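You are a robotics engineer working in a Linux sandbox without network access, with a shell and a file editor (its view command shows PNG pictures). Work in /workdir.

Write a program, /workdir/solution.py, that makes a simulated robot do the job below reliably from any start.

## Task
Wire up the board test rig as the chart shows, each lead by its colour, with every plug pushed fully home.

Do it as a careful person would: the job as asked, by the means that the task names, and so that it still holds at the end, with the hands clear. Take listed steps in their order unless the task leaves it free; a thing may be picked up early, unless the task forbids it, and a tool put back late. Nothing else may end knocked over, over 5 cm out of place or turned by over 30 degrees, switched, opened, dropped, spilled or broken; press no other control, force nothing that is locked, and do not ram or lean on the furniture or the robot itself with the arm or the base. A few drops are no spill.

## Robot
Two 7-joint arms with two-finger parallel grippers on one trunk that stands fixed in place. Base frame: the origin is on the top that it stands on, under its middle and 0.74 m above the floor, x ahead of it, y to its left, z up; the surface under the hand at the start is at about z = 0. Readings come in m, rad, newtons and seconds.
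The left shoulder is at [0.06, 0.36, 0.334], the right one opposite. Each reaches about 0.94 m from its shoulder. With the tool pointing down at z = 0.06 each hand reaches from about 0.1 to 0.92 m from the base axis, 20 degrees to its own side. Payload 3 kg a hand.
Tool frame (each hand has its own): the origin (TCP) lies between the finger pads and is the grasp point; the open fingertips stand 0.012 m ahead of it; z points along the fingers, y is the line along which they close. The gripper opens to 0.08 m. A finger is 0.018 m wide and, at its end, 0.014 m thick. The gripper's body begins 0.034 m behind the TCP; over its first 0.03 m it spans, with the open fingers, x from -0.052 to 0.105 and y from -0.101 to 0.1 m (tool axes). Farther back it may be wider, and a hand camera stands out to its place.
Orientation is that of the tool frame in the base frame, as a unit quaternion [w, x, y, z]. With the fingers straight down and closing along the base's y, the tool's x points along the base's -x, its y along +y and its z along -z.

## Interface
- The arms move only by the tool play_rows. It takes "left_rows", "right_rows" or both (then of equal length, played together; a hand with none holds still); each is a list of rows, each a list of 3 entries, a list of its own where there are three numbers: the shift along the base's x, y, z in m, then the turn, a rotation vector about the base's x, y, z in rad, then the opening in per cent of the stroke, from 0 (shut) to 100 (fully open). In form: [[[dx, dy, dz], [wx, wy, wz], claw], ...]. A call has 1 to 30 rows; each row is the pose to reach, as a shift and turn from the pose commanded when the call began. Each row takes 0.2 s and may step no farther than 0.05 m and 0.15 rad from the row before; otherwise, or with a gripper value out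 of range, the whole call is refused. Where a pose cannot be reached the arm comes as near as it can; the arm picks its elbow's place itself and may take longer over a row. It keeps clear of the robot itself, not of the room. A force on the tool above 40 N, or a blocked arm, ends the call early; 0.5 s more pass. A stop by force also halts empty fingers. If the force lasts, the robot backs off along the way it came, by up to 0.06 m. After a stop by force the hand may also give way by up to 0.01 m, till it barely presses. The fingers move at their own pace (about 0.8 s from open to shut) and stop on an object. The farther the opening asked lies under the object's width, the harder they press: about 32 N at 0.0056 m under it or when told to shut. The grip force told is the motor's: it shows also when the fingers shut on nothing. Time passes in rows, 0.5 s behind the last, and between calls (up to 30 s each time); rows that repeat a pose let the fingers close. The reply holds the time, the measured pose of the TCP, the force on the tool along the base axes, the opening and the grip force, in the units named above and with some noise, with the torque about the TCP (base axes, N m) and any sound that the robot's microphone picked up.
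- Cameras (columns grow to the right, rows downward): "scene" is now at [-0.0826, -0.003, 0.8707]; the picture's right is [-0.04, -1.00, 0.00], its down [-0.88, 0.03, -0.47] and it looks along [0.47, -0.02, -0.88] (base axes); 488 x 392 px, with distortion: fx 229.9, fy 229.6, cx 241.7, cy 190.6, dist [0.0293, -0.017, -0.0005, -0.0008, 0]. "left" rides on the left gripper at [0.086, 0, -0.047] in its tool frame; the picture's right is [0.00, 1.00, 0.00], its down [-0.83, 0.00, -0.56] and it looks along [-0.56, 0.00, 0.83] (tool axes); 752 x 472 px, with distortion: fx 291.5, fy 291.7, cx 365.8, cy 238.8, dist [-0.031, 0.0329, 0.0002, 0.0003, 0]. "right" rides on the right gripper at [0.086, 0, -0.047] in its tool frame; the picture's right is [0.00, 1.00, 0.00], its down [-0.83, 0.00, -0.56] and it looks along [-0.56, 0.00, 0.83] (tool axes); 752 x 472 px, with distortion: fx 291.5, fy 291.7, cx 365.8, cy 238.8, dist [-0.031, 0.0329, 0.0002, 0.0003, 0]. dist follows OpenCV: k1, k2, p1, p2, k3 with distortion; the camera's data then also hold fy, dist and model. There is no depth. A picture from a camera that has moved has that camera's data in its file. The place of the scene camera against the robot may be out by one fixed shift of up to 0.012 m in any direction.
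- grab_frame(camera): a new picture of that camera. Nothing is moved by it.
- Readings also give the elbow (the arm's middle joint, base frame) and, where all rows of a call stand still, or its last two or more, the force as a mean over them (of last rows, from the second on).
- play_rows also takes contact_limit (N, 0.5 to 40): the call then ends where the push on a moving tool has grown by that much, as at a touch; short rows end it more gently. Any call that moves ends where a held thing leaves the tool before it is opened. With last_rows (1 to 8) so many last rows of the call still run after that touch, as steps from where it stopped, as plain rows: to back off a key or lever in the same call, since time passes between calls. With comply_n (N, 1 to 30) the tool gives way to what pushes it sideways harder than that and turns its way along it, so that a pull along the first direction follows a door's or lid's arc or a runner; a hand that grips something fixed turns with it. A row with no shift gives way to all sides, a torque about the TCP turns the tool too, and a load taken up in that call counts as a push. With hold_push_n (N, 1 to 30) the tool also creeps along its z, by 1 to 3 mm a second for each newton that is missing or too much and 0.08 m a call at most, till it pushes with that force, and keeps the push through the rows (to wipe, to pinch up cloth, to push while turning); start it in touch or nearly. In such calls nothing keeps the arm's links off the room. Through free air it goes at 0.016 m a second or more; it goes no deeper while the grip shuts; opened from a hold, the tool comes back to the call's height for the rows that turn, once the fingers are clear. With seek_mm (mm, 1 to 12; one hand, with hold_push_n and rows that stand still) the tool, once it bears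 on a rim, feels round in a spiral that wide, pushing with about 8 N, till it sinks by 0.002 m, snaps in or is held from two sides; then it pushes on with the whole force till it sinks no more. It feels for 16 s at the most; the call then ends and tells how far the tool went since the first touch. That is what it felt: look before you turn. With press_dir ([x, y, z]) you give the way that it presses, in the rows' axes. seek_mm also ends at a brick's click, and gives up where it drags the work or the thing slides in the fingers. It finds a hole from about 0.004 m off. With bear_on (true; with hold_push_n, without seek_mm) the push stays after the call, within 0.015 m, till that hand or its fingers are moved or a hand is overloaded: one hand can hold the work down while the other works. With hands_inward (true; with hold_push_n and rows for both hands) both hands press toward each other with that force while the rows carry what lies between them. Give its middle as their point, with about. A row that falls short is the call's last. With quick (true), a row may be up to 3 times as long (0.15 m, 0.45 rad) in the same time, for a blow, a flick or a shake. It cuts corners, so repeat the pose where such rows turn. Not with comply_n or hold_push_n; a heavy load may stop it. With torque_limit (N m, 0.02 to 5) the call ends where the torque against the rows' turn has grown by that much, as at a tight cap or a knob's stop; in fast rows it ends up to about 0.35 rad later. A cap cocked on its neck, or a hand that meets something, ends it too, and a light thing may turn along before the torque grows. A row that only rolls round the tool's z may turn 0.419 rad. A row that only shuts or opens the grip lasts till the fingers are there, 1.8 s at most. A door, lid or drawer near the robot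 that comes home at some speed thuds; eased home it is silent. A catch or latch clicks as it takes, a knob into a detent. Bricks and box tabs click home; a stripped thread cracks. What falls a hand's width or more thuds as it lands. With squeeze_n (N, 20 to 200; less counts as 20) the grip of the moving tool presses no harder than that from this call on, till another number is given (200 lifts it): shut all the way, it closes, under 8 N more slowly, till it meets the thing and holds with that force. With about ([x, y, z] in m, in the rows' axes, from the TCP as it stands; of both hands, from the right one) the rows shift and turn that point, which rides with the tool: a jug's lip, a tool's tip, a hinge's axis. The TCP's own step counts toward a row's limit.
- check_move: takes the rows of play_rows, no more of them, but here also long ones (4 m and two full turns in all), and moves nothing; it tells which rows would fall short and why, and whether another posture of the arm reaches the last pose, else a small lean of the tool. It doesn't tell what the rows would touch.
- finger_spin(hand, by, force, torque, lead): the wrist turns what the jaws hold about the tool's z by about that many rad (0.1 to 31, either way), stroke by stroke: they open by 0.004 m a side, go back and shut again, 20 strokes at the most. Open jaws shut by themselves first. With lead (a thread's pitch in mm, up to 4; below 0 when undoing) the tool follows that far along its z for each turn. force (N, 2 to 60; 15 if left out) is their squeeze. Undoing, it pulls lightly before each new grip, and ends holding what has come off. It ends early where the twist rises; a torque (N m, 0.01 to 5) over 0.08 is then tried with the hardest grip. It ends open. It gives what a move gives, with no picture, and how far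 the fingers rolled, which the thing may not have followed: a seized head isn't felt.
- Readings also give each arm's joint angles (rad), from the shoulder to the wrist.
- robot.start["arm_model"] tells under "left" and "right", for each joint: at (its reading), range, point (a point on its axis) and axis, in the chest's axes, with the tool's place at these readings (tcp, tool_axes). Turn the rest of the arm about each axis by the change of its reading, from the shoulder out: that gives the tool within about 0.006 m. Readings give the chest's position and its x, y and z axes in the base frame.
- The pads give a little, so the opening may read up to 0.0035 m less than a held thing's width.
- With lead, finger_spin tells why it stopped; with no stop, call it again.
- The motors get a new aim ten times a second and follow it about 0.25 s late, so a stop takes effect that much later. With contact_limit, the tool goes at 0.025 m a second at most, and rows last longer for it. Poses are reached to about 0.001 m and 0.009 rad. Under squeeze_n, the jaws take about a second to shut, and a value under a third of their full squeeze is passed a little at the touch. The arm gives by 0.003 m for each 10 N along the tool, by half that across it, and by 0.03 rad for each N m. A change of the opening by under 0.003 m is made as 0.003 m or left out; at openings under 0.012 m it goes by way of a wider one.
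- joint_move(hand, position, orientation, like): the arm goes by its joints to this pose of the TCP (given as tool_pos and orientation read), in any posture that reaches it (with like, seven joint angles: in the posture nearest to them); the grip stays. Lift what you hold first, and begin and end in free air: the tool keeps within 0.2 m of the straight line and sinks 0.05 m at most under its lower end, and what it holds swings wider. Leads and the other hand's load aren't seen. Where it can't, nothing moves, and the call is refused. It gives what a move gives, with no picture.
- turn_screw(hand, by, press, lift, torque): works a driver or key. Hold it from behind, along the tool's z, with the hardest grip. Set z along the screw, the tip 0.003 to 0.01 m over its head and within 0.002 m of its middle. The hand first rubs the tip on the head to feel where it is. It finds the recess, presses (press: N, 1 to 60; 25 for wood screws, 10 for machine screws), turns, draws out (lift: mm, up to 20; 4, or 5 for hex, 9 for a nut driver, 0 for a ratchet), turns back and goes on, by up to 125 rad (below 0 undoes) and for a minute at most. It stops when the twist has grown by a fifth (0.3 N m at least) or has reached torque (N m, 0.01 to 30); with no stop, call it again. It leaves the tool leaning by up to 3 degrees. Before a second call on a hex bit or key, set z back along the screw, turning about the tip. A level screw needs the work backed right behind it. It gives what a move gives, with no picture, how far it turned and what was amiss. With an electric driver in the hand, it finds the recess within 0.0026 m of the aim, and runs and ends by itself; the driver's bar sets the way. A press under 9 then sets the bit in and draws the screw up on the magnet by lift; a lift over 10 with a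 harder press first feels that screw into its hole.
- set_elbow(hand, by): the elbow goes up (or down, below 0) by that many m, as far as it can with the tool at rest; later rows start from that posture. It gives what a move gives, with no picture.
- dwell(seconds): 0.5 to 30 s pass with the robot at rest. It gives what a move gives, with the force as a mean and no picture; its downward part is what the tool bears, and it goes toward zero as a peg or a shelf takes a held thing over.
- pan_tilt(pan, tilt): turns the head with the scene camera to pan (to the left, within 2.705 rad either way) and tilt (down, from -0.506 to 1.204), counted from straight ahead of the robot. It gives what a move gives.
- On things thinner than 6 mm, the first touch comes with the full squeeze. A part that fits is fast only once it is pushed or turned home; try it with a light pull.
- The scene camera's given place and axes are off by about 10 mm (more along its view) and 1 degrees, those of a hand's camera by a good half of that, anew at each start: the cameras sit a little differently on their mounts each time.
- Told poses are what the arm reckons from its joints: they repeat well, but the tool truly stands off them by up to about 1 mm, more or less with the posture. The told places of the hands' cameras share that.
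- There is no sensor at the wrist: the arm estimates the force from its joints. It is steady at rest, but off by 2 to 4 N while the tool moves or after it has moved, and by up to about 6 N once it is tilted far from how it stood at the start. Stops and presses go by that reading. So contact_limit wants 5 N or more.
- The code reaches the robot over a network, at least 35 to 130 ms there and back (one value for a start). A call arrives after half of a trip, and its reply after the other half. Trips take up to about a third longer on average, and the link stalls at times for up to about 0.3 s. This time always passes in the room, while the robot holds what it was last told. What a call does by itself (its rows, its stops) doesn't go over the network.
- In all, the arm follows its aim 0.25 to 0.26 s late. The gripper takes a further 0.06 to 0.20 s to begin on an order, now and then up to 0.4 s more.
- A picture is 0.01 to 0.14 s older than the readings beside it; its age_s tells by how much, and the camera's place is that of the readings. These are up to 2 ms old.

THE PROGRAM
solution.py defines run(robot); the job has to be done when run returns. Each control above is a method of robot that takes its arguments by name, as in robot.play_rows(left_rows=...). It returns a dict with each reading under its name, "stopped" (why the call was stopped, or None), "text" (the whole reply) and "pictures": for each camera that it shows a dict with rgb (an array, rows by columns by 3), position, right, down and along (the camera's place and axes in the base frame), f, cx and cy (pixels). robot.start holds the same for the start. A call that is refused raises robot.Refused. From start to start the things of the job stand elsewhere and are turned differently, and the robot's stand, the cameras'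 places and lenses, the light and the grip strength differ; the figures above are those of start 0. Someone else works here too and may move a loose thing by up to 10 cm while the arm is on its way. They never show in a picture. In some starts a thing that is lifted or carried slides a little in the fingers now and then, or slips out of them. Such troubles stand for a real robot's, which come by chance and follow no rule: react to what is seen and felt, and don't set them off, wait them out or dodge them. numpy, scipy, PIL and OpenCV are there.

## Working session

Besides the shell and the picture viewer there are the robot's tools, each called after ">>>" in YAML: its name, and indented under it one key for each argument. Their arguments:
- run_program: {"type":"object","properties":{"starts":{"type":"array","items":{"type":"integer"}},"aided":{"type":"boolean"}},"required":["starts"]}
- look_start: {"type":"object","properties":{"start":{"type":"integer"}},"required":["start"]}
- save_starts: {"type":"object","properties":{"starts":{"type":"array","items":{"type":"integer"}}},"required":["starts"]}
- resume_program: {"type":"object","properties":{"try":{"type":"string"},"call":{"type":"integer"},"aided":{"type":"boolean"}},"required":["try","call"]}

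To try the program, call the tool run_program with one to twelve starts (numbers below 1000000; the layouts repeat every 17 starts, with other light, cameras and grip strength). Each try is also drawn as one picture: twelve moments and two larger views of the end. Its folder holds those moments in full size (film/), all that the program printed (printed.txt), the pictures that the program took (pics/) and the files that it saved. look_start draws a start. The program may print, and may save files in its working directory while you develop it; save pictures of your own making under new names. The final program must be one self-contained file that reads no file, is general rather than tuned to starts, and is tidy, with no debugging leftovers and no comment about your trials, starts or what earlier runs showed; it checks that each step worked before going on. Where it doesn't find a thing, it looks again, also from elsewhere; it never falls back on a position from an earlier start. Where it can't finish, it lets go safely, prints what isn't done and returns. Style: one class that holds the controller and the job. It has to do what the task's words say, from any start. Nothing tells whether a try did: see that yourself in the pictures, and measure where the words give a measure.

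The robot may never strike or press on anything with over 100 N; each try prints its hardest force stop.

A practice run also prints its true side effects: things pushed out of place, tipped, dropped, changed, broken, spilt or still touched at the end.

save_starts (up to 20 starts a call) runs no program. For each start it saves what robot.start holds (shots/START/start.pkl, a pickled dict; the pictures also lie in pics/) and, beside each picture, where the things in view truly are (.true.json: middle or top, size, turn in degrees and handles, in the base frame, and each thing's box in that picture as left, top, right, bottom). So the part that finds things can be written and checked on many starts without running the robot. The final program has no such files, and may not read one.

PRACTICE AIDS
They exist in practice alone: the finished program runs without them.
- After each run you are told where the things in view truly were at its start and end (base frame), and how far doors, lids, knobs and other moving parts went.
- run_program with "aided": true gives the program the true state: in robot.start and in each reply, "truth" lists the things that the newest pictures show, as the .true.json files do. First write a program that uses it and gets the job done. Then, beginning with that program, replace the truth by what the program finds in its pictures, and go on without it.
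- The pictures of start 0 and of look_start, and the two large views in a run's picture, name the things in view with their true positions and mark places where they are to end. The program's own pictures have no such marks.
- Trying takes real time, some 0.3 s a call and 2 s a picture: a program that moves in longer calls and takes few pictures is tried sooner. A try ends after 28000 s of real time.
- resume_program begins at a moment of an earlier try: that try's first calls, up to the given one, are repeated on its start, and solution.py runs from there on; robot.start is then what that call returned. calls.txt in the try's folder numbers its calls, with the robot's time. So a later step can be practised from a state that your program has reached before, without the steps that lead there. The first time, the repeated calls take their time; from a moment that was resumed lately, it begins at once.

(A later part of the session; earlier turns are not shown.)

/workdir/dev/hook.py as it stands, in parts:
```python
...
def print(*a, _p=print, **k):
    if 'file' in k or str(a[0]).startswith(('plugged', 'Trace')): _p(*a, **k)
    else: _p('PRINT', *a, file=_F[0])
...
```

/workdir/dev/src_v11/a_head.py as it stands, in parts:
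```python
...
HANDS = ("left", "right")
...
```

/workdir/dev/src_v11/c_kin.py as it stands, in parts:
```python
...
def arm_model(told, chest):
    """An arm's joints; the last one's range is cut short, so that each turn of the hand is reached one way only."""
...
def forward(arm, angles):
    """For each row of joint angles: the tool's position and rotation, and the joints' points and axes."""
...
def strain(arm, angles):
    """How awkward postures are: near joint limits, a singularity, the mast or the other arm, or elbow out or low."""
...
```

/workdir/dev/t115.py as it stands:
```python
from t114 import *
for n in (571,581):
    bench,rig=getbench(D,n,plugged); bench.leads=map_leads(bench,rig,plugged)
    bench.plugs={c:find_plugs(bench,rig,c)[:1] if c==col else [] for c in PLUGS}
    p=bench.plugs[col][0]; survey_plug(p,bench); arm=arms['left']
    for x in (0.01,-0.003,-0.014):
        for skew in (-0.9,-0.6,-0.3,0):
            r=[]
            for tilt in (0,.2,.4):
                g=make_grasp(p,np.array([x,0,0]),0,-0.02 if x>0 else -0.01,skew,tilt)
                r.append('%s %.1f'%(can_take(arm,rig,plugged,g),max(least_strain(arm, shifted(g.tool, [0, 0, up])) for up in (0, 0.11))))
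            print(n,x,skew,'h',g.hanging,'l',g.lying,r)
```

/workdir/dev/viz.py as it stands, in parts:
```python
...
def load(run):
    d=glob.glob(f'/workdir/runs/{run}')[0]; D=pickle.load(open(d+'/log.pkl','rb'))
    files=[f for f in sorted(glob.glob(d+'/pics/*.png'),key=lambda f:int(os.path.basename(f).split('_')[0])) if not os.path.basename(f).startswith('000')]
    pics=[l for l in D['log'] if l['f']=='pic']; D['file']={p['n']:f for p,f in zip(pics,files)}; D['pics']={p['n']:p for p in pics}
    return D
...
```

View /workdir/runs/040_start145/film.png

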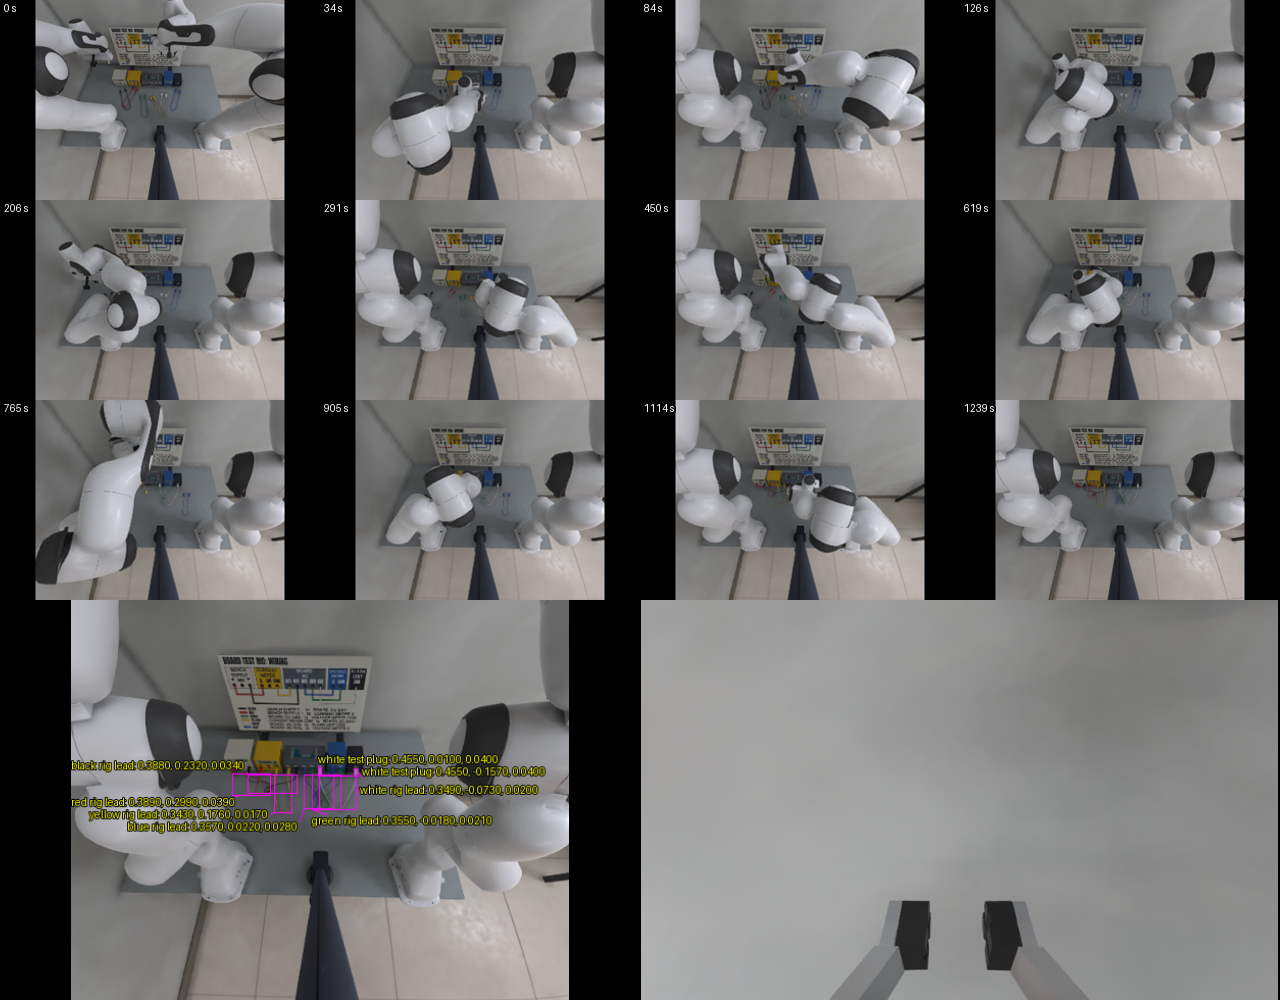

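```bash
cd /workdir; sed -n 112,142p runs/040_start145/notes.txt | sed 's/  */ /g' | cut -c1-250; echo ......; sed -n 548,572p runs/040_start145/notes.txt | sed 's/  */ /g' | cut -c1-250; echo ......;  sed -n 88,112p runs/040_start125/notes.txt | sed 's/  */ /g' | cut -c1-250
```

```text
= look_down <black [385.9 497.7 4.7] yaw 41 c1.97> <black [444.8 343.6 4.9] yaw 13 c1.70> <red [402. 245.7 6.9] yaw -41 c1.95> <red [428.1 276.7 7. ] yaw -42 c1.94> <green [352.7 186.1 5.1] yaw 11 c1.94> <green [360.6 144.8 4.8] yaw 11 c1.90>
= locate <black [385.9 497.7 4.7] yaw 41 c1.97> <black [444.8 343.6 4.9] yaw 13 c1.70> <red [402. 245.7 6.9] yaw -41 c1.95> <red [428.1 276.7 7. ] yaw -42 c1.94> <green [352.7 186.1 5.1] yaw 11 c1.94> <green [360.6 144.8 4.8] yaw 11 c1.90>
= laying_pose (0.263, [339.9 450. 12.3] e[180. 0. 180.])
= laying_pose (9.297, [350.7 345. 13.8] e[180. 11.5 180. ])
> carry_out (FETCH l <black [444.8 343.6 4.9] yaw 13 c1.70> >450 <at [-54. -0.3] yaw -0.3 tilt 0.00 b0 l0 h0> land None cost -1.1)
> approach (<black [444.8 343.6 4.9] yaw 13 c1.70>, <at [-54. -0.3] yaw -0.3 tilt 0.00 b0 l0 h0>)
 #81 joint l t170 -> [406.6 334.3 135.1] F [-0.3 -1.5 1.3] g20.2 q [ 1.9 1. -1.6 2.8 1.3 1.1 -0.9] 
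 #82 play_ l t172 [ -0.7 -0. -76.8] -> [405.3 333.6 58. ] F [ 0.2 -0.6 0.9] g20.2 q 
 #83 play_ l t172 [ 0.6 0.7 -25.5] -> [406.3 335.4 32.8] F [ 0.1 -0.9 0.3] g20.2 q 
= approach [405.9 334.3 12.3] e[-180. 0. 175.8]
 #84 play_ l t176 [ -0.4 -1.1 -20.5] -> [405.7 333.4 13.5] F [2.6 0.3 2.7] g20.2 q 
 #85 play_ l t178 [0. 0. 0.] -> [405.4 333.7 13.3] F [-0. -2.3 3.4] g2.6 q 
 #86 play_ l t180 [-29.7 -0.2 2. ] -> [376. 333.7 14.1] F [ 0.3 -0.5 -0.1] g2.6 q 
 #87 play_ l t184 [ 0. 0. 80.9] -> [376. 333.6 95. ] F [-0.5 0.4 -0.8] g2.6 q [ 2. 0.9 -1.5 2.8 1.4 0.9 -0.9] 
> lay_down (FETCH l <black [444.8 343.6 4.9] yaw 13 c1.70> >450 <at [-54. -0.3] yaw -0.3 tilt 0.00 b0 l0 h0> land None cost -1.1)
= laying_pose (0.263, [339.9 450. 12.3] e[180. 0. 180.])
 #88 play_ l t188 [ 2.6 77.6 0. ] -> [379.1 411.3 94.6] F [ 0.3 -1.3 -0.5] g2.6 q [ 1.7 0.9 -1.5 2.8 1.4 0.9 -1.1] 
 #89 play_ l t190 [ 0.8 38.7 0.4] -> [379.2 449.7 95.1] F [-0.2 -2.8 -0.3] g2.6 q [ 1.5 0.9 -1.5 2.8 1.4 0.9 -1.2] 
 #90 play_ l t192 [ 0.7 0.3 -42.8] -> [380.4 450.3 52.7] F [ 0.9 -0.9 0.9] g2.6 q 
 #91 play_ l t194 [-40.5 -0.3 -40.4] -> [339.6 449.9 13. ] F [ 0.8 -1.5 2.9] g2.6 q 
 #92 play_ l t195 [0. 0. 0.] -> [339.3 449.5 13. ] F [-0.4 -3.5 5.8] g15.5 q STOP stopped in row 1 (left hand): the force on the tool passed its limit at 40 N (the readings are from after the stop); the commanded 
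!! lay_down RuntimeError('stopped in row 1 (left hand): the force on the tool passed its limit at 40 N (the readings are from after the stop); the commanded pose is now the measured one')
!! carry_out RuntimeError('stopped in row 1 (left hand): the force on the tool passed its limit at 40 N (the readings are from after the stop); the commanded pose is now the measured one')
PRINT Trouble: stopped in row 1 (left hand): the force on the tool passed its limit at 40 N (the readings are from after the stop); the commanded pose is now the measured one
> let_go ()
 #93 play_ l t206 [ 0. 0. 237.] -> [338.8 449.4 250.2] F [ 0.7 -0.6 -0.2] g15.5 q [ 1.9 1.2 -2.2 2.9 0.9 1.3 -1. ] 
 #94 joint l t208 -> [345.5 264. 243.1] F [ 1.5 -0.9 1.7] g15.5 q [ 2.3 1. -2.1 2.7 0.8 1.5 -0.4] 
 #95 joint l t208 -> [347.5 189.9 240.1] F [ 2.8 -1.5 1.1] g15.5 q [ 2.3 0.9 -2. 2.6 0.8 1.5 -0.2] 
 #96 PIC
= look_down <black [369.6 509.9 5.3] yaw 48 c1.91> <black [387.2 452.8 5.1] yaw -5 c1.86> <red [397.8 246.2 6.2] yaw -39 c1.97> <red [423.7 276.3 6.5] yaw -35 c1.95> <green [360. 144.2 6.2] yaw 11 c1.98> <green [351.8 185.1 6.3] yaw 11 c1.96> <yellow
 #97 joint l t216 -> [348.2 0.1 240.1] F [ 1.2 -0.3 0.5] g15.5 q [ 2.3 0.9 -1.7 2.2 1. 1.6 0.1] 
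......
 #359 play_ l t783 [ 5.3 -8.5 -16. ] -> [277.5 142.8 199.5] F [ 1.4 -1. 0.9] g2.7 q [ 2.5 1. -1.9 2.7 1. 1.6 -2.4] 
 #360 play_ l t784 [ 3.6 -7.1 -15.6] -> [280.7 136.2 183.8] F [ 0.5 -0.7 1.5] g2.7 q [ 2.5 1. -1.8 2.7 1.1 1.6 -2.1] 
 #361 play_ l t786 [ 4.9 -8.3 -15.5] -> [285.3 127.5 168.5] F [ 0.1 -1.1 2. ] g2.7 q [ 2.5 1.1 -1.8 2.7 1.1 1.6 -1.8] 
 #362 joint l t787 -> [285.7 127.7 168.2] F [ 1.1 -0.7 0. ] g2.7 q [ 2.5 0.8 -1.8 2.7 1. 1.4 -1.8] 
 #363 play_ l t788 [ 4.4 -7.5 -15.4] -> [290. 120.4 153.1] F [ 0.7 -0.1 -0.1] g2.7 q [ 2.5 0.9 -1.7 2.7 1.1 1.4 -1.5] 
 #364 play_ l t789 [ 2.4 -4.1 -8.1] -> [292.7 116.9 144.9] F [0.5 0.2 2.1] g2.7 q [ 2.4 0.9 -1.7 2.7 1.1 1.4 -1.4] 
> lay_down (FETCH l <yellow [350.4 66.3 6.7] yaw 34 c1.87> >137 <at [-54. -0.7] yaw 0.0 tilt 0.00 b0 l2 h0> land [381.8 187. 0. ] cost -0.5)
= laying_pose (0.088, [342.2 137. 12.3] e[180. 0. 180.])
 #365 play_ l t791 [ 19.9 4.5 -11.1] -> [313.2 120.9 133.7] F [ 0.6 0.1 -1.1] g2.7 q [ 2.4 0.9 -1.6 2.7 1.2 1.3 -1.2] 
 #366 play_ l t792 [ 19.3 4.9 -11. ] -> [332. 126.1 122.4] F [ 0.7 -1.2 0.5] g2.7 q [ 2.4 1. -1.6 2.7 1.3 1.3 -1. ] 
 #367 play_ l t794 [ 20.4 4.2 -10.8] -> [352.3 129.8 112.2] F [ 1.2 -0.3 0.9] g2.7 q [ 2.3 1. -1.5 2.7 1.4 1.2 -0.7] 
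 #368 joint l t795 -> [352.4 130. 111.9] F [ 1.4 -1.4 0.2] g2.7 q [ 2.3 0.7 -1.5 2.7 1.2 0.9 -0.6] 
 #369 play_ l t797 [ 19.9 4.7 -11.4] -> [372.7 135. 100.3] F [-0.2 0.2 0.7] g2.7 q [ 2.2 0.8 -1.4 2.6 1.3 0.9 -0.4] 
 #370 play_ l t798 [ 9.5 2. -5.3] -> [381.8 137.3 94.7] F [ 0.8 -1.5 0.7] g2.7 q [ 2.2 0.8 -1.4 2.6 1.3 0.9 -0.3] 
 #371 play_ l t799 [ 0.4 -0.3 -42.4] -> [382.4 136.9 52.8] F [-0.3 -0.5 -0.2] g2.7 q 
 #372 play_ l t802 [-40.2 0.1 -40.5] -> [341.6 137.3 13.2] F [-1.5 -1.6 3. ] g2.7 q 
 #373 play_ l t803 [0. 0. 0.] -> [342. 137.2 13.3] F [-2.3 -1.4 4.3] g14.6 q STOP stopped in row 1 (left hand): the force on the tool passed its limit at 40 N (the readings are from after the stop); the commanded 
!! lay_down RuntimeError('stopped in row 1 (left hand): the force on the tool passed its limit at 40 N (the readings are from after the stop); the commanded pose is now the measured one')
!! carry_out RuntimeError('stopped in row 1 (left hand): the force on the tool passed its limit at 40 N (the readings are from after the stop); the commanded pose is now the measured one')
PRINT Trouble: stopped in row 1 (left hand): the force on the tool passed its limit at 40 N (the readings are from after the stop); the commanded pose is now the measured one
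> let_go ()
 #374 play_ l t813 [ 0. 0. 236.7] -> [342.3 136.9 249.9] F [-0.4 -0.5 0.2] g14.6 q [ 2.7 1. -2. 2.7 0.9 1.2 -0. ] 
 #375 joint l t815 -> [347.8 190.3 239.4] F [ 0.6 -1.1 0.3] g14.6 q [ 2.3 0.9 -2. 2.6 0.8 1.5 -0.2] 
 #376 PIC
= look_down <black [400.6 463.9 5.2] yaw 16 c1.97> <black [361.9 505. 5.2] yaw 67 c1.78> <yellow [383.7 131. 5.4] yaw 11 c1.93> <yellow [374.3 186.1 6.2] yaw -4 c1.92>
......
 #62 PIC
= fit [355.8 315. 5.1] e[ 3.5 0. 27.8] -> [358.8 316.2 5. ] e[ 1.8 -4.1 28.7] 59/64
 #63 play_ l t125 [ 3. 1.2 -26.2] -> [346.2 309.8 35.3] F [-2.6 0.1 2.9] g21.1 q 
= approach [346.6 309.5 15.8] e[-180. 22.9 -151.3]
 #64 play_ l t128 [ 0.4 -0.3 -19.5] -> [347.2 309.3 16.5] F [-1.5 -1.8 2.4] g21.1 q 
 #65 play_ l t129 [0. 0. 0.] -> [347.2 309.3 16.5] F [-1.5 -1.9 2.4] g11.0 q 
 #66 play_ l t133 [ 0. 0. 78.5] -> [347.3 309.6 94.5] F [-2.1 -0.5 -1.4] g11.0 q [ 1.9 0.4 -1.1 2.9 2.1 -0. -0.8] 
> lay_down (FETCH l <black [343.5 308.5 5.2] yaw 28 c1.88> >417 <at [-14. 0.] yaw 0.0 tilt 0.40 b0 l0 h0> land None cost -0.1)
= laying_pose (0.545, [378.7 416.6 15.8] e[180. 22.9 180. ])
 #67 play_ l t136 [15.7 53.5 0.3] -> [362.4 363.4 94.6] F [-2.6 -4.4 1.1] g11.0 q [ 2. 0.6 -1.4 2.9 2.1 0.4 -1.2] 
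 #68 play_ l t138 [16.3 53.2 0.4] -> [379. 415.9 95.2] F [-0.7 -1.4 -0.2] g11.0 q [ 1.8 0.8 -1.5 2.9 2.1 0.7 -1.5] 
 #69 play_ l t139 [ -0.3 0.7 -39.4] -> [379.1 416.6 55.4] F [-1.2 -0.6 1.5] g11.0 q 
 #70 play_ l t142 [ -0.4 0. -39.6] -> [378.7 416.5 16.2] F [-0.5 -2.1 3.3] g11.0 q 
 #71 play_ l t143 [0. 0. 0.] -> [378.7 416.5 16.2] F [-0.3 -1.8 1.9] g19.9 q 
 #72 play_ l t154 [ 0. 0. 233.8] -> [378.1 416.9 249.9] F [-0.4 -2.1 -0.3] g19.9 q [ 0.7 -0.5 -0.7 2.6 2.6 -0.5 -2.7] 
> locate (black)
 #73 joint l t160 -> [329.2 373.5 218.6] F [ 0.8 -2.9 -0.6] g19.9 q [ 0.9 0.4 -1.7 2.9 1.3 2. -2.5] STOP stopped (left hand): the arm was blocked (forearm on something outside); the commanded pose is now the measured one 
!! locate RuntimeError('stopped (left hand): the arm was blocked (forearm on something outside); the commanded pose is now the measured one')
PRINT Trouble: stopped (left hand): the arm was blocked (forearm on something outside); the commanded pose is now the measured one
> let_go ()
 #74 play_ l t161 [ 0. 0. 31.4] -> [329.2 373.7 249.9] F [ 1.2 -4.7 -3. ] g19.9 q [ 1.1 0.6 -1.9 3. 1.4 2.2 -2.4] 
 #75 REFUSED joint_move it found no way there; nothing moved [330.4 359.6 249.1] [ 1.4 0.7 -2.1 3. 1.5 2.1 -2.2]
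 #76 joint l t165 -> [500.3 262. 400.3] F [-2.3 -0.5 -0.9] g19.9 q [ 1.7 1.2 -2.1 2.2 1. 1.8 -0.6] 
 #77 joint l t167 -> [344.3 189.9 239.6] F [ 0.6 0.1 -0.9] g19.9 q [ 2.3 0.9 -2. 2.6 0.8 1.5 -0.2] 
 #78 PIC
```

```bash
cd /workdir; cat src/c_kin.py
```

```text
# ---------------------------------------------------------------- the arms

def arm_model(told, chest):
    """An arm's joints; the last one's range is cut short, so that each turn of the hand is reached one way only."""
    axes, ranges = np.array(told["axis"]), np.array(told["range"])
    ranges[6] = np.clip(ranges[6], -3.0, 3.0)
    return SimpleNamespace(
        at=np.array(told["at"]), range=ranges, point=np.array(told["point"]) + chest,
        axis=axes / np.linalg.norm(axes, axis=1, keepdims=True),
        tool=(np.array(told["tcp"]) + chest, np.array(told["tool_axes"]).T))


def turns(axis, angles):
    return turn(np.outer(angles, axis))


def forward(arm, angles):
    """For each row of joint angles: the tool's position and rotation, and the joints' points and axes."""
    rotation, shift = np.tile(np.eye(3), (len(angles), 1, 1)), np.zeros((len(angles), 3))
    points, axes = [], []
    for point, axis, angle in zip(arm.point, arm.axis, (angles - arm.at).T):
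        points.append(rotation @ point + shift)
        axes.append(rotation @ axis)
        rotation = rotation @ turns(axis, angle)
        shift = points[-1] - rotation @ point
    return rotation @ arm.tool[0] + shift, rotation @ arm.tool[1], np.stack(points, 1), np.stack(axes, 1)


def angle_about(axis, start, end):
    start, end = (v - np.outer(v @ axis, axis) for v in (np.atleast_2d(start), np.atleast_2d(end)))
    return np.arctan2(np.cross(start, end) @ axis, np.sum(start * end, 1))


def two_turns(a, b, start, end, branch):
    """The angles about a and about b that carry start to end, b turning first; NaN where there are none."""
    cosine, normal = a @ b, np.cross(a, b)
    along_a = (cosine * (start @ b) - end @ a) / (cosine ** 2 - 1)
    along_b = (cosine * (end @ a) - start @ b) / (cosine ** 2 - 1)
    rest = np.sum(start * start, -1) - along_a ** 2 - along_b ** 2 - 2 * along_a * along_b * cosine
    rest = branch * np.sqrt(np.where(rest >= 0, rest, np.nan) / (normal @ normal))
    between = np.outer(along_a, a) + np.outer(along_b, b) + np.outer(rest, normal)
    return angle_about(a, between, end), angle_about(b, start, between)


def postures(arm, pose, count):
    """Joint angles that reach a pose: every solution for count settings of the last joint."""
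    axis, point = arm.axis, arm.point
    whole = compose(pose, invert(arm.tool))
    last = np.linspace(*arm.range[6], count) - arm.at[6]
    wrist_turn = whole[1] @ turns(axis[6], -last)
    shoulder = np.einsum("nji,j->ni", wrist_turn, point[0] - place(whole, point[6])) + point[6] - point[4]
    forearm, upper_arm = point[4] - point[3], point[0] - point[3]
    cosine = ((forearm @ forearm + upper_arm @ upper_arm - np.sum(shoulder ** 2, 1))
              / (2 * np.linalg.norm(forearm) * np.linalg.norm(upper_arm)))
    straight = angle_about(axis[3], forearm, upper_arm)[0]
    elbow = straight - np.arccos(np.clip(cosine, -1, 1)) * np.sign(straight)
    elbow_turn = turns(axis[3], elbow)
    bent = np.einsum("nji,j->ni", elbow_turn, upper_arm) - forearm
    solutions = []
    for wrist_branch, shoulder_branch in itertools.product((1, -1), repeat=2):
        fifth, sixth = two_turns(axis[4], axis[5], shoulder, bent, wrist_branch)
        real = np.isfinite(fifth) & (np.abs(cosine) < 1)
        fifth, sixth = np.nan_to_num([fifth, sixth])
        upper = wrist_turn @ (elbow_turn @ turns(axis[4], fifth) @ turns(axis[5], sixth)).swapaxes(1, 2)
        first, second = np.nan_to_num(two_turns(axis[0], axis[1], axis[2], upper @ axis[2], shoulder_branch))
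        roll = (turns(axis[0], first) @ turns(axis[1], second)).swapaxes(1, 2) @ upper
        third = angle_about(axis[2], axis[3], roll @ axis[3])
        solutions.append(np.c_[first, second, third, elbow, fifth, sixth, last][real] + arm.at)
    middle = arm.range.mean(1)
    angles = (np.vstack(solutions) - middle + np.pi) % (2 * np.pi) - np.pi + middle
    return angles[(margins(arm, angles) > 0).all(1)]


def margins(arm, angles):
    """How far the joints are from their limits. A forearm that is turned over meets the upper arm sooner."""
    room = np.minimum(angles - arm.range[:, 0], arm.range[:, 1] - angles)
    room[:, 3] -= np.interp(np.abs(angles[:, 4]), (2.1, 2.4, 2.65), (0.0, 0.135, 0.19))
    return room


def inward(arm):
    """1 or -1: the direction along y in which the other arm stands."""
    return -np.sign(arm.point[0, 1])


def strain(arm, angles):
    """How awkward postures are: near joint limits, a singularity, the mast or the other arm, or elbow out or low."""
    def over(amount):
        return np.maximum(amount, 0) ** 2

    tool, rotation, points, axes = forward(arm, angles)
    corners = tool[:, None] + HAND_CORNERS @ rotation.swapaxes(1, 2)
    margin = margins(arm, angles)
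    jacobian = np.concatenate([np.cross(axes, tool[:, None] - points), 0.3 * axes], 2)
    shoulder, elbow, wrist = arm.point[0], points[:, 3], points[:, 5]
    outward = -inward(arm) * elbow[:, 1]
    other = np.array([shoulder, shoulder + [0.03, 0, 0.33], PARK * [1, -inward(arm), 1] + [-0.15, 0, 0.1]]) * [1, -1, 1]
    return ((20 * over(0.4 - margin) + 200 * over(0.15 - margin) + 2000 * over(0.05 - margin)).sum(1)
            + 300 * over(0.1 - np.linalg.svd(jacobian, compute_uv=False)[:, -1])
            + 3000 * over(outward - 0.35) + 100 * over(0.45 - elbow[:, 2]) + 2000 * over(0.03 - outward)
            + 3000 * over(0.19 - segment_distance(elbow, *MAST))
            + sum(1500 * over(0.3 - segment_distance(wrist, *link)) for link in zip(other, other[1:]))
            + sum(5000 * over(0.18 - segment_distance(corners, base * [1, 1, 0], base)).sum(1)
                  for base in (shoulder, other[0]))
            + 5000 * over(0.11 - segment_distance(corners, *MAST)).sum(1)
            + 600 * over(inward(arm) * tool[:, 1] - 0.17)
            + 1000 * over(0.3 - outward) * (tool[:, 2] > PARK[2] - 0.01)
            + 3 * over(np.abs(angles[:, 0] - 1.6) - 0.4) + 100 * over(-angles[:, 1])
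            + 0.5 * np.maximum(-angles[:, 4], 0) + 30 * over(-1.3 - angles[:, 4]))


def least_strain(arm, pose):
    angles = postures(arm, pose, 60)
    return strain(arm, angles).min() if len(angles) else np.inf


def easier_posture(arm, pose, angles):
    """The easiest posture that the arm can take from its present one without the tool straying from its pose."""
    options = np.vstack([postures(arm, pose, 240), angles])
    astray = np.max([np.linalg.norm(forward(arm, angles + share * (options - angles))[0] - pose[0], axis=1)
                     for share in (0.3, 0.6)], axis=0)
    return options[np.argmin(strain(arm, options) + np.sum((options - angles) ** 2, 1) + 1000 * (astray > 0.025))]


def poses_between(start, goal):
    shift, swing = goal[0] - start[0], turn_between(start[1], goal[1])
    count = int(max(2, np.linalg.norm(shift) / 0.04, np.linalg.norm(swing) / 0.15)) + 1
    return [(start[0] + shift * k / count, turn(swing * k / count) @ start[1]) for k in range(count + 1)]


def ways_out(arm, angles, position):
    """Easy poses in the open with their joint angles, first those that a cramped arm reaches best.

    On its way there, the hand should neither sink nor swing out toward the chart.
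    """
    options = []
    for x, z in itertools.product((0.42, 0.5), (0.3, 0.4)):
        pose = np.array([x, 0.7 * position[1], z]), fingers_down()
        for like in postures(arm, pose, 20):
            way = angles + np.linspace(0.2, 1, 6)[:, None] * (like - angles)
            costs, (xs, _, zs) = strain(arm, way), forward(arm, way)[0].T
            astray = 200 * max(position[2] - zs.min(), 0) + 10000 * max(xs.max() - 0.51, 0)
            options.append((costs.mean() + costs[-1] + astray, pose, like))
    return [option[1:] for option in sorted(options, key=lambda option: option[0])]


def plan_path(arm, angles, corners, onward, tolerance, gentle):
    """Poses with joint angles that lead along straight lines through corners in easy postures, or None.

    The last posture is one from which the arm can go on smoothly through the poses onward.
    On a gentle path the poses are close together and the posture changes little.
    """
    poses, ends = corners[:1], []
    for start, goal in itertools.pairwise([*corners, *onward]):
        poses += poses_between(start, goal)[1:]
        ends.append(len(poses) - 1)
    last = ends[len(corners) - 2]
    choices, links, totals = [angles[None]], [], np.zeros(1)
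    for k in range(1, len(poses)):
        options = postures(arm, poses[k], 240)
        if len(options):
            change = np.sum((options[:, None] - choices[-1]) ** 2, 2)
            sums = totals + (0.5 * change + 0.3 * change ** 2) * (20 if gentle or k > last else 1)
            totals = sums.min(1) + strain(arm, options) * (2 if k >= last and k in ends else 0.3)
            choices.append(options)
            links.append(sums.argmin(1))
        elif k <= last:
            return None
    index, path = totals.argmin(), [angles] * len(choices)
    for k in range(len(choices) - 1, 0, -1):
        path[k], index = choices[k][index], links[k - 1][index]

    def keeps_to_line(i, j):
        shares = np.linspace(0, 1, 9)[:, None]
        positions, rotations, _, _ = forward(arm, path[i] + shares * (path[j] - path[i]))
        wanted = turn(shares * turn_between(poses[i][1], poses[j][1])) @ poses[i][1]
        astray = Rotation.from_matrix(rotations @ wanted.swapaxes(1, 2)).magnitude().max()
        return max(segment_distance(positions, poses[i][0], poses[j][0]).max(), astray / 10) < tolerance

    stops = [0]
    for end in ends[:len(corners) - 1]:
        while stops[-1] < end:
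            i = stops[-1]
            farthest = min(end, i + 2) if gentle else end
            stops.append(next((j for j in range(farthest, i + 1, -1) if keeps_to_line(i, j)), i + 1))
    return [(poses[k], path[k]) for k in stops[1:]]
```

```bash
cd /workdir; grep -l -E 'blocked' runs/0[23]*/notes.txt runs/04*/notes.txt | while read f; do echo "$f: $(grep -E '^ +#.*blocked' $f | sed 's/  */ /g' | cut -c1-210)"; done | tail -40; cat dev/hook.py 2>/dev/null | head -80; ls dev
```

```text
runs/040_start125/notes.txt:  #73 joint l t160 -> [329.2 373.5 218.6] F [ 0.8 -2.9 -0.6] g19.9 q [ 0.9 0.4 -1.7 2.9 1.3 2. -2.5] STOP stopped (left hand): the arm was blocked (forearm on something outside); the commanded pose is now the me


# ================= practice only
import pickle as _pk, functools as _ft, traceback as _tb
np.set_printoptions(precision=1, suppress=True, linewidth=250)
_LOG = []; _F = [None]; _ST = SimpleNamespace(n=0, pic=None, truth=None, clock=0)
def _say(*a): print(*a, file=_F[0], flush=True)
def _pose(p): return '%s e%s' % (np.asarray(p[0]) * 1000, Rotation.from_matrix(p[1]).as_euler('xyz', degrees=True))
def _fmt(v):
    if isinstance(v, tuple) and len(v) == 2 and getattr(v[1], 'shape', 0) == (3, 3): return _pose(v)
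    if isinstance(v, np.ndarray): return str(v * 1000) if v.size <= 7 else 'arr'
    if isinstance(v, SimpleNamespace):
        if hasattr(v, 'clarity'): return '<%s %s yaw %.0f c%.2f%s>' % (v.colour, v.middle * 1000, np.degrees(yaw_of(v.pose[1])), v.clarity, ' out %.1f' % (v.out * 1000) if hasattr(v, 'out') else '')
        if hasattr(v, 'tilt'): return '<at %s yaw %.1f tilt %.2f b%d l%d h%d>' % (v.point[:2] * 1000, v.yaw, v.tilt, *[getattr(v, k, 0) for k in ('bodies', 'lying', 'hanging')])
        if hasattr(v, 'lifting'): return '%s %s %s >%s %s land %s cost %.1f' % ('PLUG' if getattr(v, 'name', 0) else 'FETCH', v.hand[0], _fmt(v.plug), getattr(v, 'name', 0) or '%.0f' % (getattr(v, 'near_spots', v.spots)[0][1][1] * 1000), _fmt(v.grasp), _fmt(getattr(v, 'far_spot', None)), getattr(v, 'cost', 0))
        if hasattr(v, 'plugs'): return ' '.join(_fmt(p) for c in v.plugs for p in v.plugs[c])
        return '_'
    if isinstance(v, (list, tuple)): return '(' + ', '.join(_fmt(x) for x in v) + ')'
    if isinstance(v, set): return str([tuple(x) for x in v])
    if isinstance(v, dict): return '{}'
    if isinstance(v, float): return '%.3f' % v
    return str(v)[:60]
def _slim(v):
    if isinstance(v, SimpleNamespace):
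        if hasattr(v, 'grid'): return ('bench', _slim(v.view))
        if hasattr(v, 'lifting'): return SimpleNamespace(**{k: _slim(x) for k, x in vars(v).items() if 'spots' not in k})
        if hasattr(v, 'lens') or hasattr(v, 'clarity'): return SimpleNamespace(**{k: x for k, x in vars(v).items() if k not in ('rgb', 'bench', 'bodies', 'lying', 'hanging')})
        return v
    if isinstance(v, np.ndarray): return v if v.size < 400 else None
    if isinstance(v, list) and len(v) > 100: return None
    if isinstance(v, (list, tuple)): return type(v)(_slim(x) for x in v)
    if isinstance(v, dict): return {k: _slim(x) for k, x in v.items()}
    return v if isinstance(v, (str, int, float, type(None), np.number)) else None
class _Proxy:
    def __init__(s, r): s.r = r; s.start = r.start; s.Refused = r.Refused
    def __getattr__(s, name):
        def call(**kw):
            _ST.n += 1
            try: l = getattr(s.r, name)(**kw)
            except s.r.Refused as e: _say('   #%d REFUSED' % _ST.n, name, e, np.array(kw.get('position', 0)) * 1000, np.array(kw.get('like', 0))); raise
            if name == 'grab_frame':
                _ST.pic = (_ST.n + 4, kw['camera']); _ST.truth = l.get('truth')
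                _LOG.append(dict(f='pic', n=_ST.n, cam=kw['camera'], truth=_ST.truth, pic={k: v for k, v in l['pictures'][kw['camera']].items() if k != 'rgb'}))
                _say('   #%d PIC' % _ST.n); return l
            h = kw.get('hand') or ('left' if 'left_rows' in kw else 'right'); _ST.clock = l['clock']
            cmd = np.array(kw[h + '_rows'][-1][0]) * 1000 if name == 'play_rows' else ''
            _say('   #%d %s %s t%.0f' % (_ST.n, name[:5], h[0], l['clock']), cmd, '->', np.array(l[h + '_tool_pos']) * 1000, 'F', np.array(l.get(h + '_mean force', l[h + '_force'])), 'g%.1f' % (l[h + '_finger_gap'] * 1000),
                 'q', np.array(l[h + '_joint angles']) if name != 'play_rows' or kw.get('contact_limit') == 10 else '', l.get('heard') or '', 'STOP ' + l['stopped'][:130] if l['stopped'] else '', l['text'][:300] if 'seek_mm' in kw else '')
            _LOG.append(dict(f='call', n=_ST.n, name=name, hand=h, state={k: v for k, v in l.items() if k not in ('pictures', 'text', 'truth')}))
            return l
        return call
def _wrap(f, method, before, cond=lambda a, k: True):
    @_ft.wraps(f)
    def g(*a, **k):
        b = a[1:] if method else a
        if before: _say('>', f.__name__, _fmt([x for x in b if not hasattr(x, 'grid') and not callable(x)]))
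        try: r = f(*a, **k)
        except Exception as e:
            if before: _say('!!', f.__name__, repr(e))
            raise
        if not cond(a, k): return r
        if f.__name__ == 'look': r.pic = _ST.pic; return r
        if f.__name__ == 'fit_plug': _say('=', 'fit', _pose(a[3]), '->', _pose(r[0]), '%d/%d' % (r[1].sum(), len(r[1])))
        elif r is not None or not before: _say('=', f.__name__, _fmt(r))
        _LOG.append(dict(f=f.__name__, n=_ST.n, args=_slim(b), kw=k, ret=_slim(r), pic=_ST.pic))
        if f.__name__ in ('approach', 'aim') and _ST.truth:
            col = b[0].colour if f.__name__ != 'look_down' else 'none'
            _say('  truth', [(np.array(t['centre']) * 1000, t['yaw'] + 90, t['tilt']) for t in _ST.truth if t['name'] == col + ' test plug'])
        return r
    return g
for _n in ('flatten', 'approach', 'carry_out', 'lay_out', 'aim', 'enter', 'push_home', 'level', 'let_go', 'lay_down', 'shed_cable', 'reseat', 'inspect', 'measure_rig', 'locate', 'check_plugs', 'read_chart', 'pull_out', 'start_over'):
    if hasattr(RigWirer, _n): setattr(RigWirer, _n, _wrap(getattr(RigWirer, _n), True, True))
for _n in ('look_down', 'look'): setattr(RigWirer, _n, _wrap(getattr(RigWirer, _n), True, False))
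for _n in ('adjust', 'socket_offset', 'next_action', 'crossings', 'sweep_start', 'laying_pose', 'plug_at_socket', 'hold_on'):
    if _n != 'hold_on': globals()[_n] = _wrap(globals()[_n], False, False)
fit_plug = _wrap(fit_plug, False, False, lambda a, k: a[5] not in (4.0, 5.0))
def print(*a, _p=print, **k):
    if 'file' in k or str(a[0]).startswith(('plugged', 'Trace')): _p(*a, **k)
    else: _p('PRINT', *a, file=_F[0])
def run(robot):
base.py
cam.py
ed.py
ev.py
ex1.py
ex2.py
ex3.py
ex4.py
ex5.py
ex6.py
ex7.py
hook.py
kin.py
mk.sh
mkset.py
mkset2.py
mont.py
mot.py
over.py
pics.py
res.py
res2.py
sc.py
show.sh
sock.py
sol.py
src_v1
src_v10
src_v11
src_v2
src_v3
src_v4
src_v5
src_v6
src_v7
src_v8
src_v9
stat.py
t100.py
t101.py
t102.py
t110.py
t111.py
t112.py
t113.py
t114.py
t115.py
t20.py
t21.py
t22.py
t23.py
t24.py
t30.py
t31.py
t32.py
t33.py
t40.py
t41.py
t42.py
t43.py
t44.py
t45.py
t50.py
t51.py
t52.py
t53.py
t54.py
t60.py
t61.py
t62.py
t63.py
t64.py
t65.py
t70.py
t71.py
t72.py
t73.py
t74.py
t75.py
t76.py
t77.py
t78.py
t80.py
t81.py
t82.py
t83.py
t84.py
t85.py
t90.py
t91.py
t92.py
tops.py
viz.py
```

```bash
cd /workdir; cat dev/sol.py dev/t115.py | head -60; sed -n 80,100p dev/hook.py; ls shots | head -70 | tr '\n' ' '
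```

```text
"""Wires up the board test rig: each lead goes, by its colour, to the sockets that the chart shows.

Poses are (position, rotation matrix) pairs in the base frame. The rig's frame has its origin on
the bench under the RAIL socket, x into the instruments and y to the left. A plug's frame has its
origin where the pin leaves the body, and x along the pin.
"""
import contextlib
import functools
import itertools
from types import SimpleNamespace

import cv2
import numpy as np
from scipy.optimize import least_squares, linear_sum_assignment
from scipy.spatial import cKDTree
from scipy.spatial.transform import Rotation

# The rig: the sockets' places along its front, and each instrument's span and height.
SOCKETS = {
    "supply +": 0.329, "supply EARTH": 0.293, "supply -": 0.257,
    "current meter A": 0.201, "current meter mA": 0.165, "current meter COM": 0.129,
    "jig BAT+": 0.072, "jig BAT-": 0.036, "jig RAIL": 0.0, "jig GND": -0.036, "jig USB": -0.072,
    "voltage meter V": -0.131, "voltage meter COM": -0.167, "flash unit USB": -0.239,
}
SOCKET_HEIGHT = 0.040
INSTRUMENTS = [(0.234, 0.348, 0.110), (0.105, 0.219, 0.100), (-0.094, 0.093, 0.075),
               (-0.190, -0.110, 0.100), (-0.272, -0.205, 0.075)]

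# The chart behind the rig: about where its drawing of the instruments is, and how far it leans back.
CHART_MIDDLE, CHART_LEAN = np.array([0.195, 0.0, 0.35]), 0.26

# The plugs by the colour of the lead: their sizes, the widest gap of fingers that hold one fit for use,
# and the depth at which its pin has surely entered a socket.
BODY_LENGTH, BOOT_LENGTH, EDGE_RADIUS = 0.028, 0.010, 0.0025
BANANA = SimpleNamespace(half_width=0.006, half_height=0.006, pin=0.014, widest=0.0139, entered=0.005)
USB = SimpleNamespace(half_width=0.008, half_height=0.005, pin=0.009, widest=0.0163, entered=0.0025)
PLUGS = {"black": BANANA, "red": BANANA, "green": BANANA, "yellow": BANANA, "white": USB, "blue": BANANA}

# The colour scores at which a pixel begins to have a lead's colour, and has it wholly.
COLOUR_SCALES = {"black": (0.4, 0.8), "red": (0.3, 0.9), "green": (0.12, 0.42), "yellow": (0.35, 0.95),
                 "white": (0.05, 0.35), "blue": (0.18, 0.56)}
SHADE_SCALES = {"black": (0.2, 1.2), "white": (-0.3, 0.4)}

# The robot: the mast of the head, the left hand's waiting place, a hand's corners, where the arms stand,
# and the point between the pads that a hand's camera faces (tool frame).
MAST = np.zeros(3), np.array([-0.2, 0.0, 0.62])
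PARK = np.array([0.60, 0.33, 0.78])
HAND_CORNERS = np.array([[0.1, 0.0, -0.06], [0.0, 0.1, -0.06], [0.0, -0.1, -0.06]])
BASES = np.array([[0.06, 0.36], [0.06, -0.36]])
PAD_FRONT = np.array([0.009, 0.0, 0.001])
HANDS = ("left", "right")
STROKE = 0.08
FINGER_THICKNESS = 0.014
EMPTY_GAP, THICKEST_CABLE = 0.0005, 0.008
GIVE = 0.0003  # how far an arm yields to a force, in m for each N
LIGHT_GRIP, FULL_GRIP = 20, 200

# The job: how far behind its front a plug is held, and the fingers' heights over the bench when
# they carry a plug, pass over the rig, are clear of all leads, draw a plugged lead taut and have a
# whole lead hanging from them.
def run(robot):
    _F[0] = open('notes.txt', 'w'); w = RigWirer(_Proxy(robot))
    try: w.run()
    except Exception: _say(_tb.format_exc()); print('Trace', _tb.format_exc()[-400:])
    print('plugged', len(w.plugged), 't', _ST.clock, 'calls', _ST.n)
    _pk.dump(dict(log=_LOG, rigs=w.rigs, nominal=w.nominal, error=w.mount_error, plugged=w.plugged), open('log.pkl', 'wb'))
0 1 10 11 12 13 14 15 16 2 3 4 5 6 7 8 9 
```

```bash
cd /workdir; cat > dev/t120.py <<'E'
import sys,pickle,numpy as np
sys.path.insert(0,'/workdir')
import importlib.util
src=''.join(open('/workdir/src/'+f).read() for f in sorted(__import__('os').listdir('/workdir/src')) if f.endswith('.py'))
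exec(src)
np.set_printoptions(precision=3,suppress=True,linewidth=200)
st=pickle.load(open('shots/6/start.pkl','rb'))
arms={h:arm_model(st['arm_model'][h],np.array(st['chest position'])) for h in HANDS}
L=pickle.load(open('runs/040_start125/log.pkl','rb'))['log']
for e in L:
    if e['f']=='call' and 58<=e['n']<=77:
        s=e['state'];q=np.array(s['left_joint angles'])
        t,R,P,A=forward(arms['left'],q[None])
        print(e['n'],e['name'],q,'elbow',np.array(s['left_elbow']),'wrist',P[0,5],'tool',t[0],'strain %.1f'%strain(arms['left'],q[None])[0])
        if e['n']==72: q72=q
        if e['n']==73: q73=q
for s in np.linspace(0,1,6):
    q=q72+s*(q73-q72); t,R,P,A=forward(arms['left'],q[None]); print(s,P[0,3],P[0,5],t[0])
# all runs: max outward elbow
import glob
for r in sorted(glob.glob('runs/0[34][0-9]_*/log.pkl')):
    if not ('039' in r or '040' in r or '035' in r): continue
    L=pickle.load(open(r,'rb'))['log']
    ys=[(e['state']['left_elbow'][1],e['n']) for e in L if e['f']=='call']
    yr=[(-e['state']['right_elbow'][1],e['n']) for e in L if e['f']=='call']
    print(r,int(r.split('start')[1].split('/')[0])%17,max(ys),max(yr))
E
python3 dev/t120.py
```

```text
58 joint_move [ 2.204  0.871 -1.726  2.859  1.161  0.909 -0.325] elbow [-0.013  0.123  0.547] wrist [0.303 0.243 0.347] tool [0.38  0.299 0.143] strain 1.1
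59 joint_move [ 2.466  0.819 -1.684  3.03   1.377  0.559 -0.141] elbow [-0.064  0.156  0.557] wrist [0.233 0.235 0.313] tool [0.356 0.305 0.138] strain 11.8
60 joint_move [ 2.309  0.168 -1.592  2.85   2.189 -0.255 -1.009] elbow [0.087 0.267 0.646] wrist [0.268 0.185 0.307] tool [0.343 0.308 0.135] strain 3.4
61 play_rows [ 1.883  0.625 -1.012  2.833  2.265  0.155 -0.798] elbow [0.059 0.129 0.565] wrist [0.252 0.188 0.228] tool [0.343 0.308 0.062] strain 1.8
63 play_rows [ 1.819  0.747 -0.922  2.793  2.321  0.241 -0.784] elbow [0.062 0.1   0.532] wrist [0.256 0.189 0.202] tool [0.346 0.31  0.036] strain 1.4
64 play_rows [ 1.803  0.84  -0.869  2.763  2.389  0.297 -0.787] elbow [0.059 0.082 0.505] wrist [0.255 0.188 0.182] tool [0.347 0.309 0.017] strain 1.4
65 play_rows [ 1.803  0.84  -0.869  2.763  2.389  0.297 -0.787] elbow [0.059 0.082 0.505] wrist [0.255 0.188 0.182] tool [0.347 0.309 0.017] strain 1.4
66 play_rows [ 1.941  0.429 -1.143  2.859  2.14  -0.007 -0.785] elbow [0.071 0.181 0.607] wrist [0.256 0.188 0.261] tool [0.347 0.31  0.095] strain 1.8
67 play_rows [ 1.976  0.635 -1.381  2.939  2.142  0.354 -1.166] elbow [0.056 0.144 0.579] wrist [0.273 0.257 0.272] tool [0.362 0.363 0.095] strain 3.4
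68 play_rows [ 1.756  0.761 -1.468  2.939  2.058  0.658 -1.548] elbow [0.1   0.125 0.557] wrist [0.297 0.328 0.286] tool [0.379 0.416 0.096] strain 2.5
69 play_rows [ 1.574  0.834 -1.246  2.889  2.239  0.73  -1.66 ] elbow [0.137 0.108 0.527] wrist [0.305 0.33  0.249] tool [0.378 0.417 0.056] strain 2.8
70 play_rows [ 1.452  0.932 -1.068  2.831  2.389  0.789 -1.707] elbow [0.165 0.093 0.491] wrist [0.309 0.329 0.212] tool [0.379 0.416 0.017] strain 3.2
71 play_rows [ 1.452  0.932 -1.068  2.831  2.389  0.789 -1.707] elbow [0.165 0.093 0.491] wrist [0.309 0.329 0.212] tool [0.379 0.416 0.017] strain 3.2
72 play_rows [ 0.686 -0.469 -0.665  2.642  2.552 -0.543 -2.662] elbow [0.026 0.453 0.645] wrist [0.37  0.376 0.471] tool [0.378 0.417 0.25 ] strain 61.7
73 joint_move [ 0.925  0.443 -1.728  2.93   1.346  2.033 -2.503] elbow [0.2   0.31  0.625] wrist [0.221 0.547 0.312] tool [0.33  0.374 0.219] strain 4.0
74 play_rows [ 1.093  0.609 -1.918  2.953  1.37   2.197 -2.423] elbow [0.201 0.255 0.609] wrist [0.214 0.543 0.342] tool [0.329 0.373 0.25 ] strain 4.2
76 joint_move [ 1.742  1.215 -2.103  2.157  0.969  1.773 -0.576] elbow [0.082 0.07  0.484] wrist [0.426 0.213 0.607] tool [0.5   0.262 0.4  ] strain 0.0
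77 joint_move [ 2.346  0.911 -1.963  2.581  0.813  1.546 -0.22 ] elbow [-0.047  0.142  0.553] wrist [0.334 0.169 0.463] tool [0.344 0.19  0.239] strain 0.4
0.0 [0.026 0.453 0.645] [0.37  0.376 0.471] [0.378 0.417 0.25 ]
0.2 [0.074 0.433 0.652] [0.371 0.412 0.396] [0.436 0.444 0.183]
0.4 [0.115 0.408 0.652] [0.349 0.452 0.34 ] [0.457 0.449 0.142]
0.6000000000000001 [0.15  0.379 0.647] [0.311 0.491 0.307] [0.439 0.432 0.131]
0.8 [0.178 0.346 0.638] [0.266 0.524 0.299] [0.39  0.403 0.156]
1.0 [0.2   0.31  0.625] [0.221 0.547 0.312] [0.33  0.374 0.219]
runs/035_start100/log.pkl 15 (0.4261, 2) (0.421, 6)
runs/035_start101/log.pkl 16 (0.4201, 190) (0.4579, 284)
runs/035_start86/log.pkl 1 (0.4549, 137) (0.4208, 6)
runs/035_start88/log.pkl 3 (0.4261, 2) (0.4251, 6)
runs/035_start91/log.pkl 6 (0.462, 72) (0.4209, 6)
runs/035_start92/log.pkl 7 (0.4729, 502) (0.4238, 6)
runs/035_start93/log.pkl 8 (0.415, 2) (0.4231, 6)
runs/035_start94/log.pkl 9 (0.4699, 93) (0.4099, 6)
runs/035_start96/log.pkl 11 (0.4262, 2) (0.4248, 6)
runs/035_start97/log.pkl 12 (0.418, 2) (0.3848, 6)
runs/035_start98/log.pkl 13 (0.4181, 2) (0.425, 6)
runs/035_start99/log.pkl 14 (0.4088, 2) (0.4491, 566)
runs/039_start105/log.pkl 3 (0.4221, 2) (0.427, 6)
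runs/039_start106/log.pkl 4 (0.4331, 161) (0.4632, 568)
runs/039_start108/log.pkl 6 (0.4561, 73) (0.4669, 722)
runs/039_start109/log.pkl 7 (0.4248, 2) (0.4259, 6)
runs/039_start111/log.pkl 9 (0.485, 645) (0.372, 6)
runs/039_start112/log.pkl 10 (0.468, 247) (0.4271, 151)
runs/039_start113/log.pkl 11 (0.4181, 2) (0.466, 548)
runs/039_start114/log.pkl 12 (0.4219, 2) (0.3859, 6)
runs/039_start115/log.pkl 13 (0.453, 337) (0.4199, 6)
runs/039_start116/log.pkl 14 (0.4262, 592) (0.4559, 657)
runs/039_start117/log.pkl 15 (0.426, 2) (0.4209, 6)
runs/039_start118/log.pkl 16 (0.4059, 2) (0.4559, 260)
runs/040_start119/log.pkl 0 (0.4199, 2) (0.4239, 6)
runs/040_start120/log.pkl 1 (0.458, 138) (0.4261, 6)
runs/040_start121/log.pkl 2 (0.4109, 2) (0.4259, 6)
runs/040_start124/log.pkl 5 (0.42, 2) (0.4211, 6)
runs/040_start125/log.pkl 6 (0.4531, 72) (0.4211, 6)
runs/040_start126/log.pkl 7 (0.4251, 2) (0.4239, 6)
runs/040_start127/log.pkl 8 (0.399, 2) (0.415, 6)
runs/040_start128/log.pkl 9 (0.4729, 531) (0.3919, 6)
runs/040_start133/log.pkl 14 (0.3908, 2) (0.4389, 606)
runs/040_start134/log.pkl 15 (0.427, 2) (0.4221, 6)
runs/040_start135/log.pkl 16 (0.4177, 189) (0.4541, 285)
runs/040_start145/log.pkl 9 (0.4149, 2) (0.3822, 6)
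```

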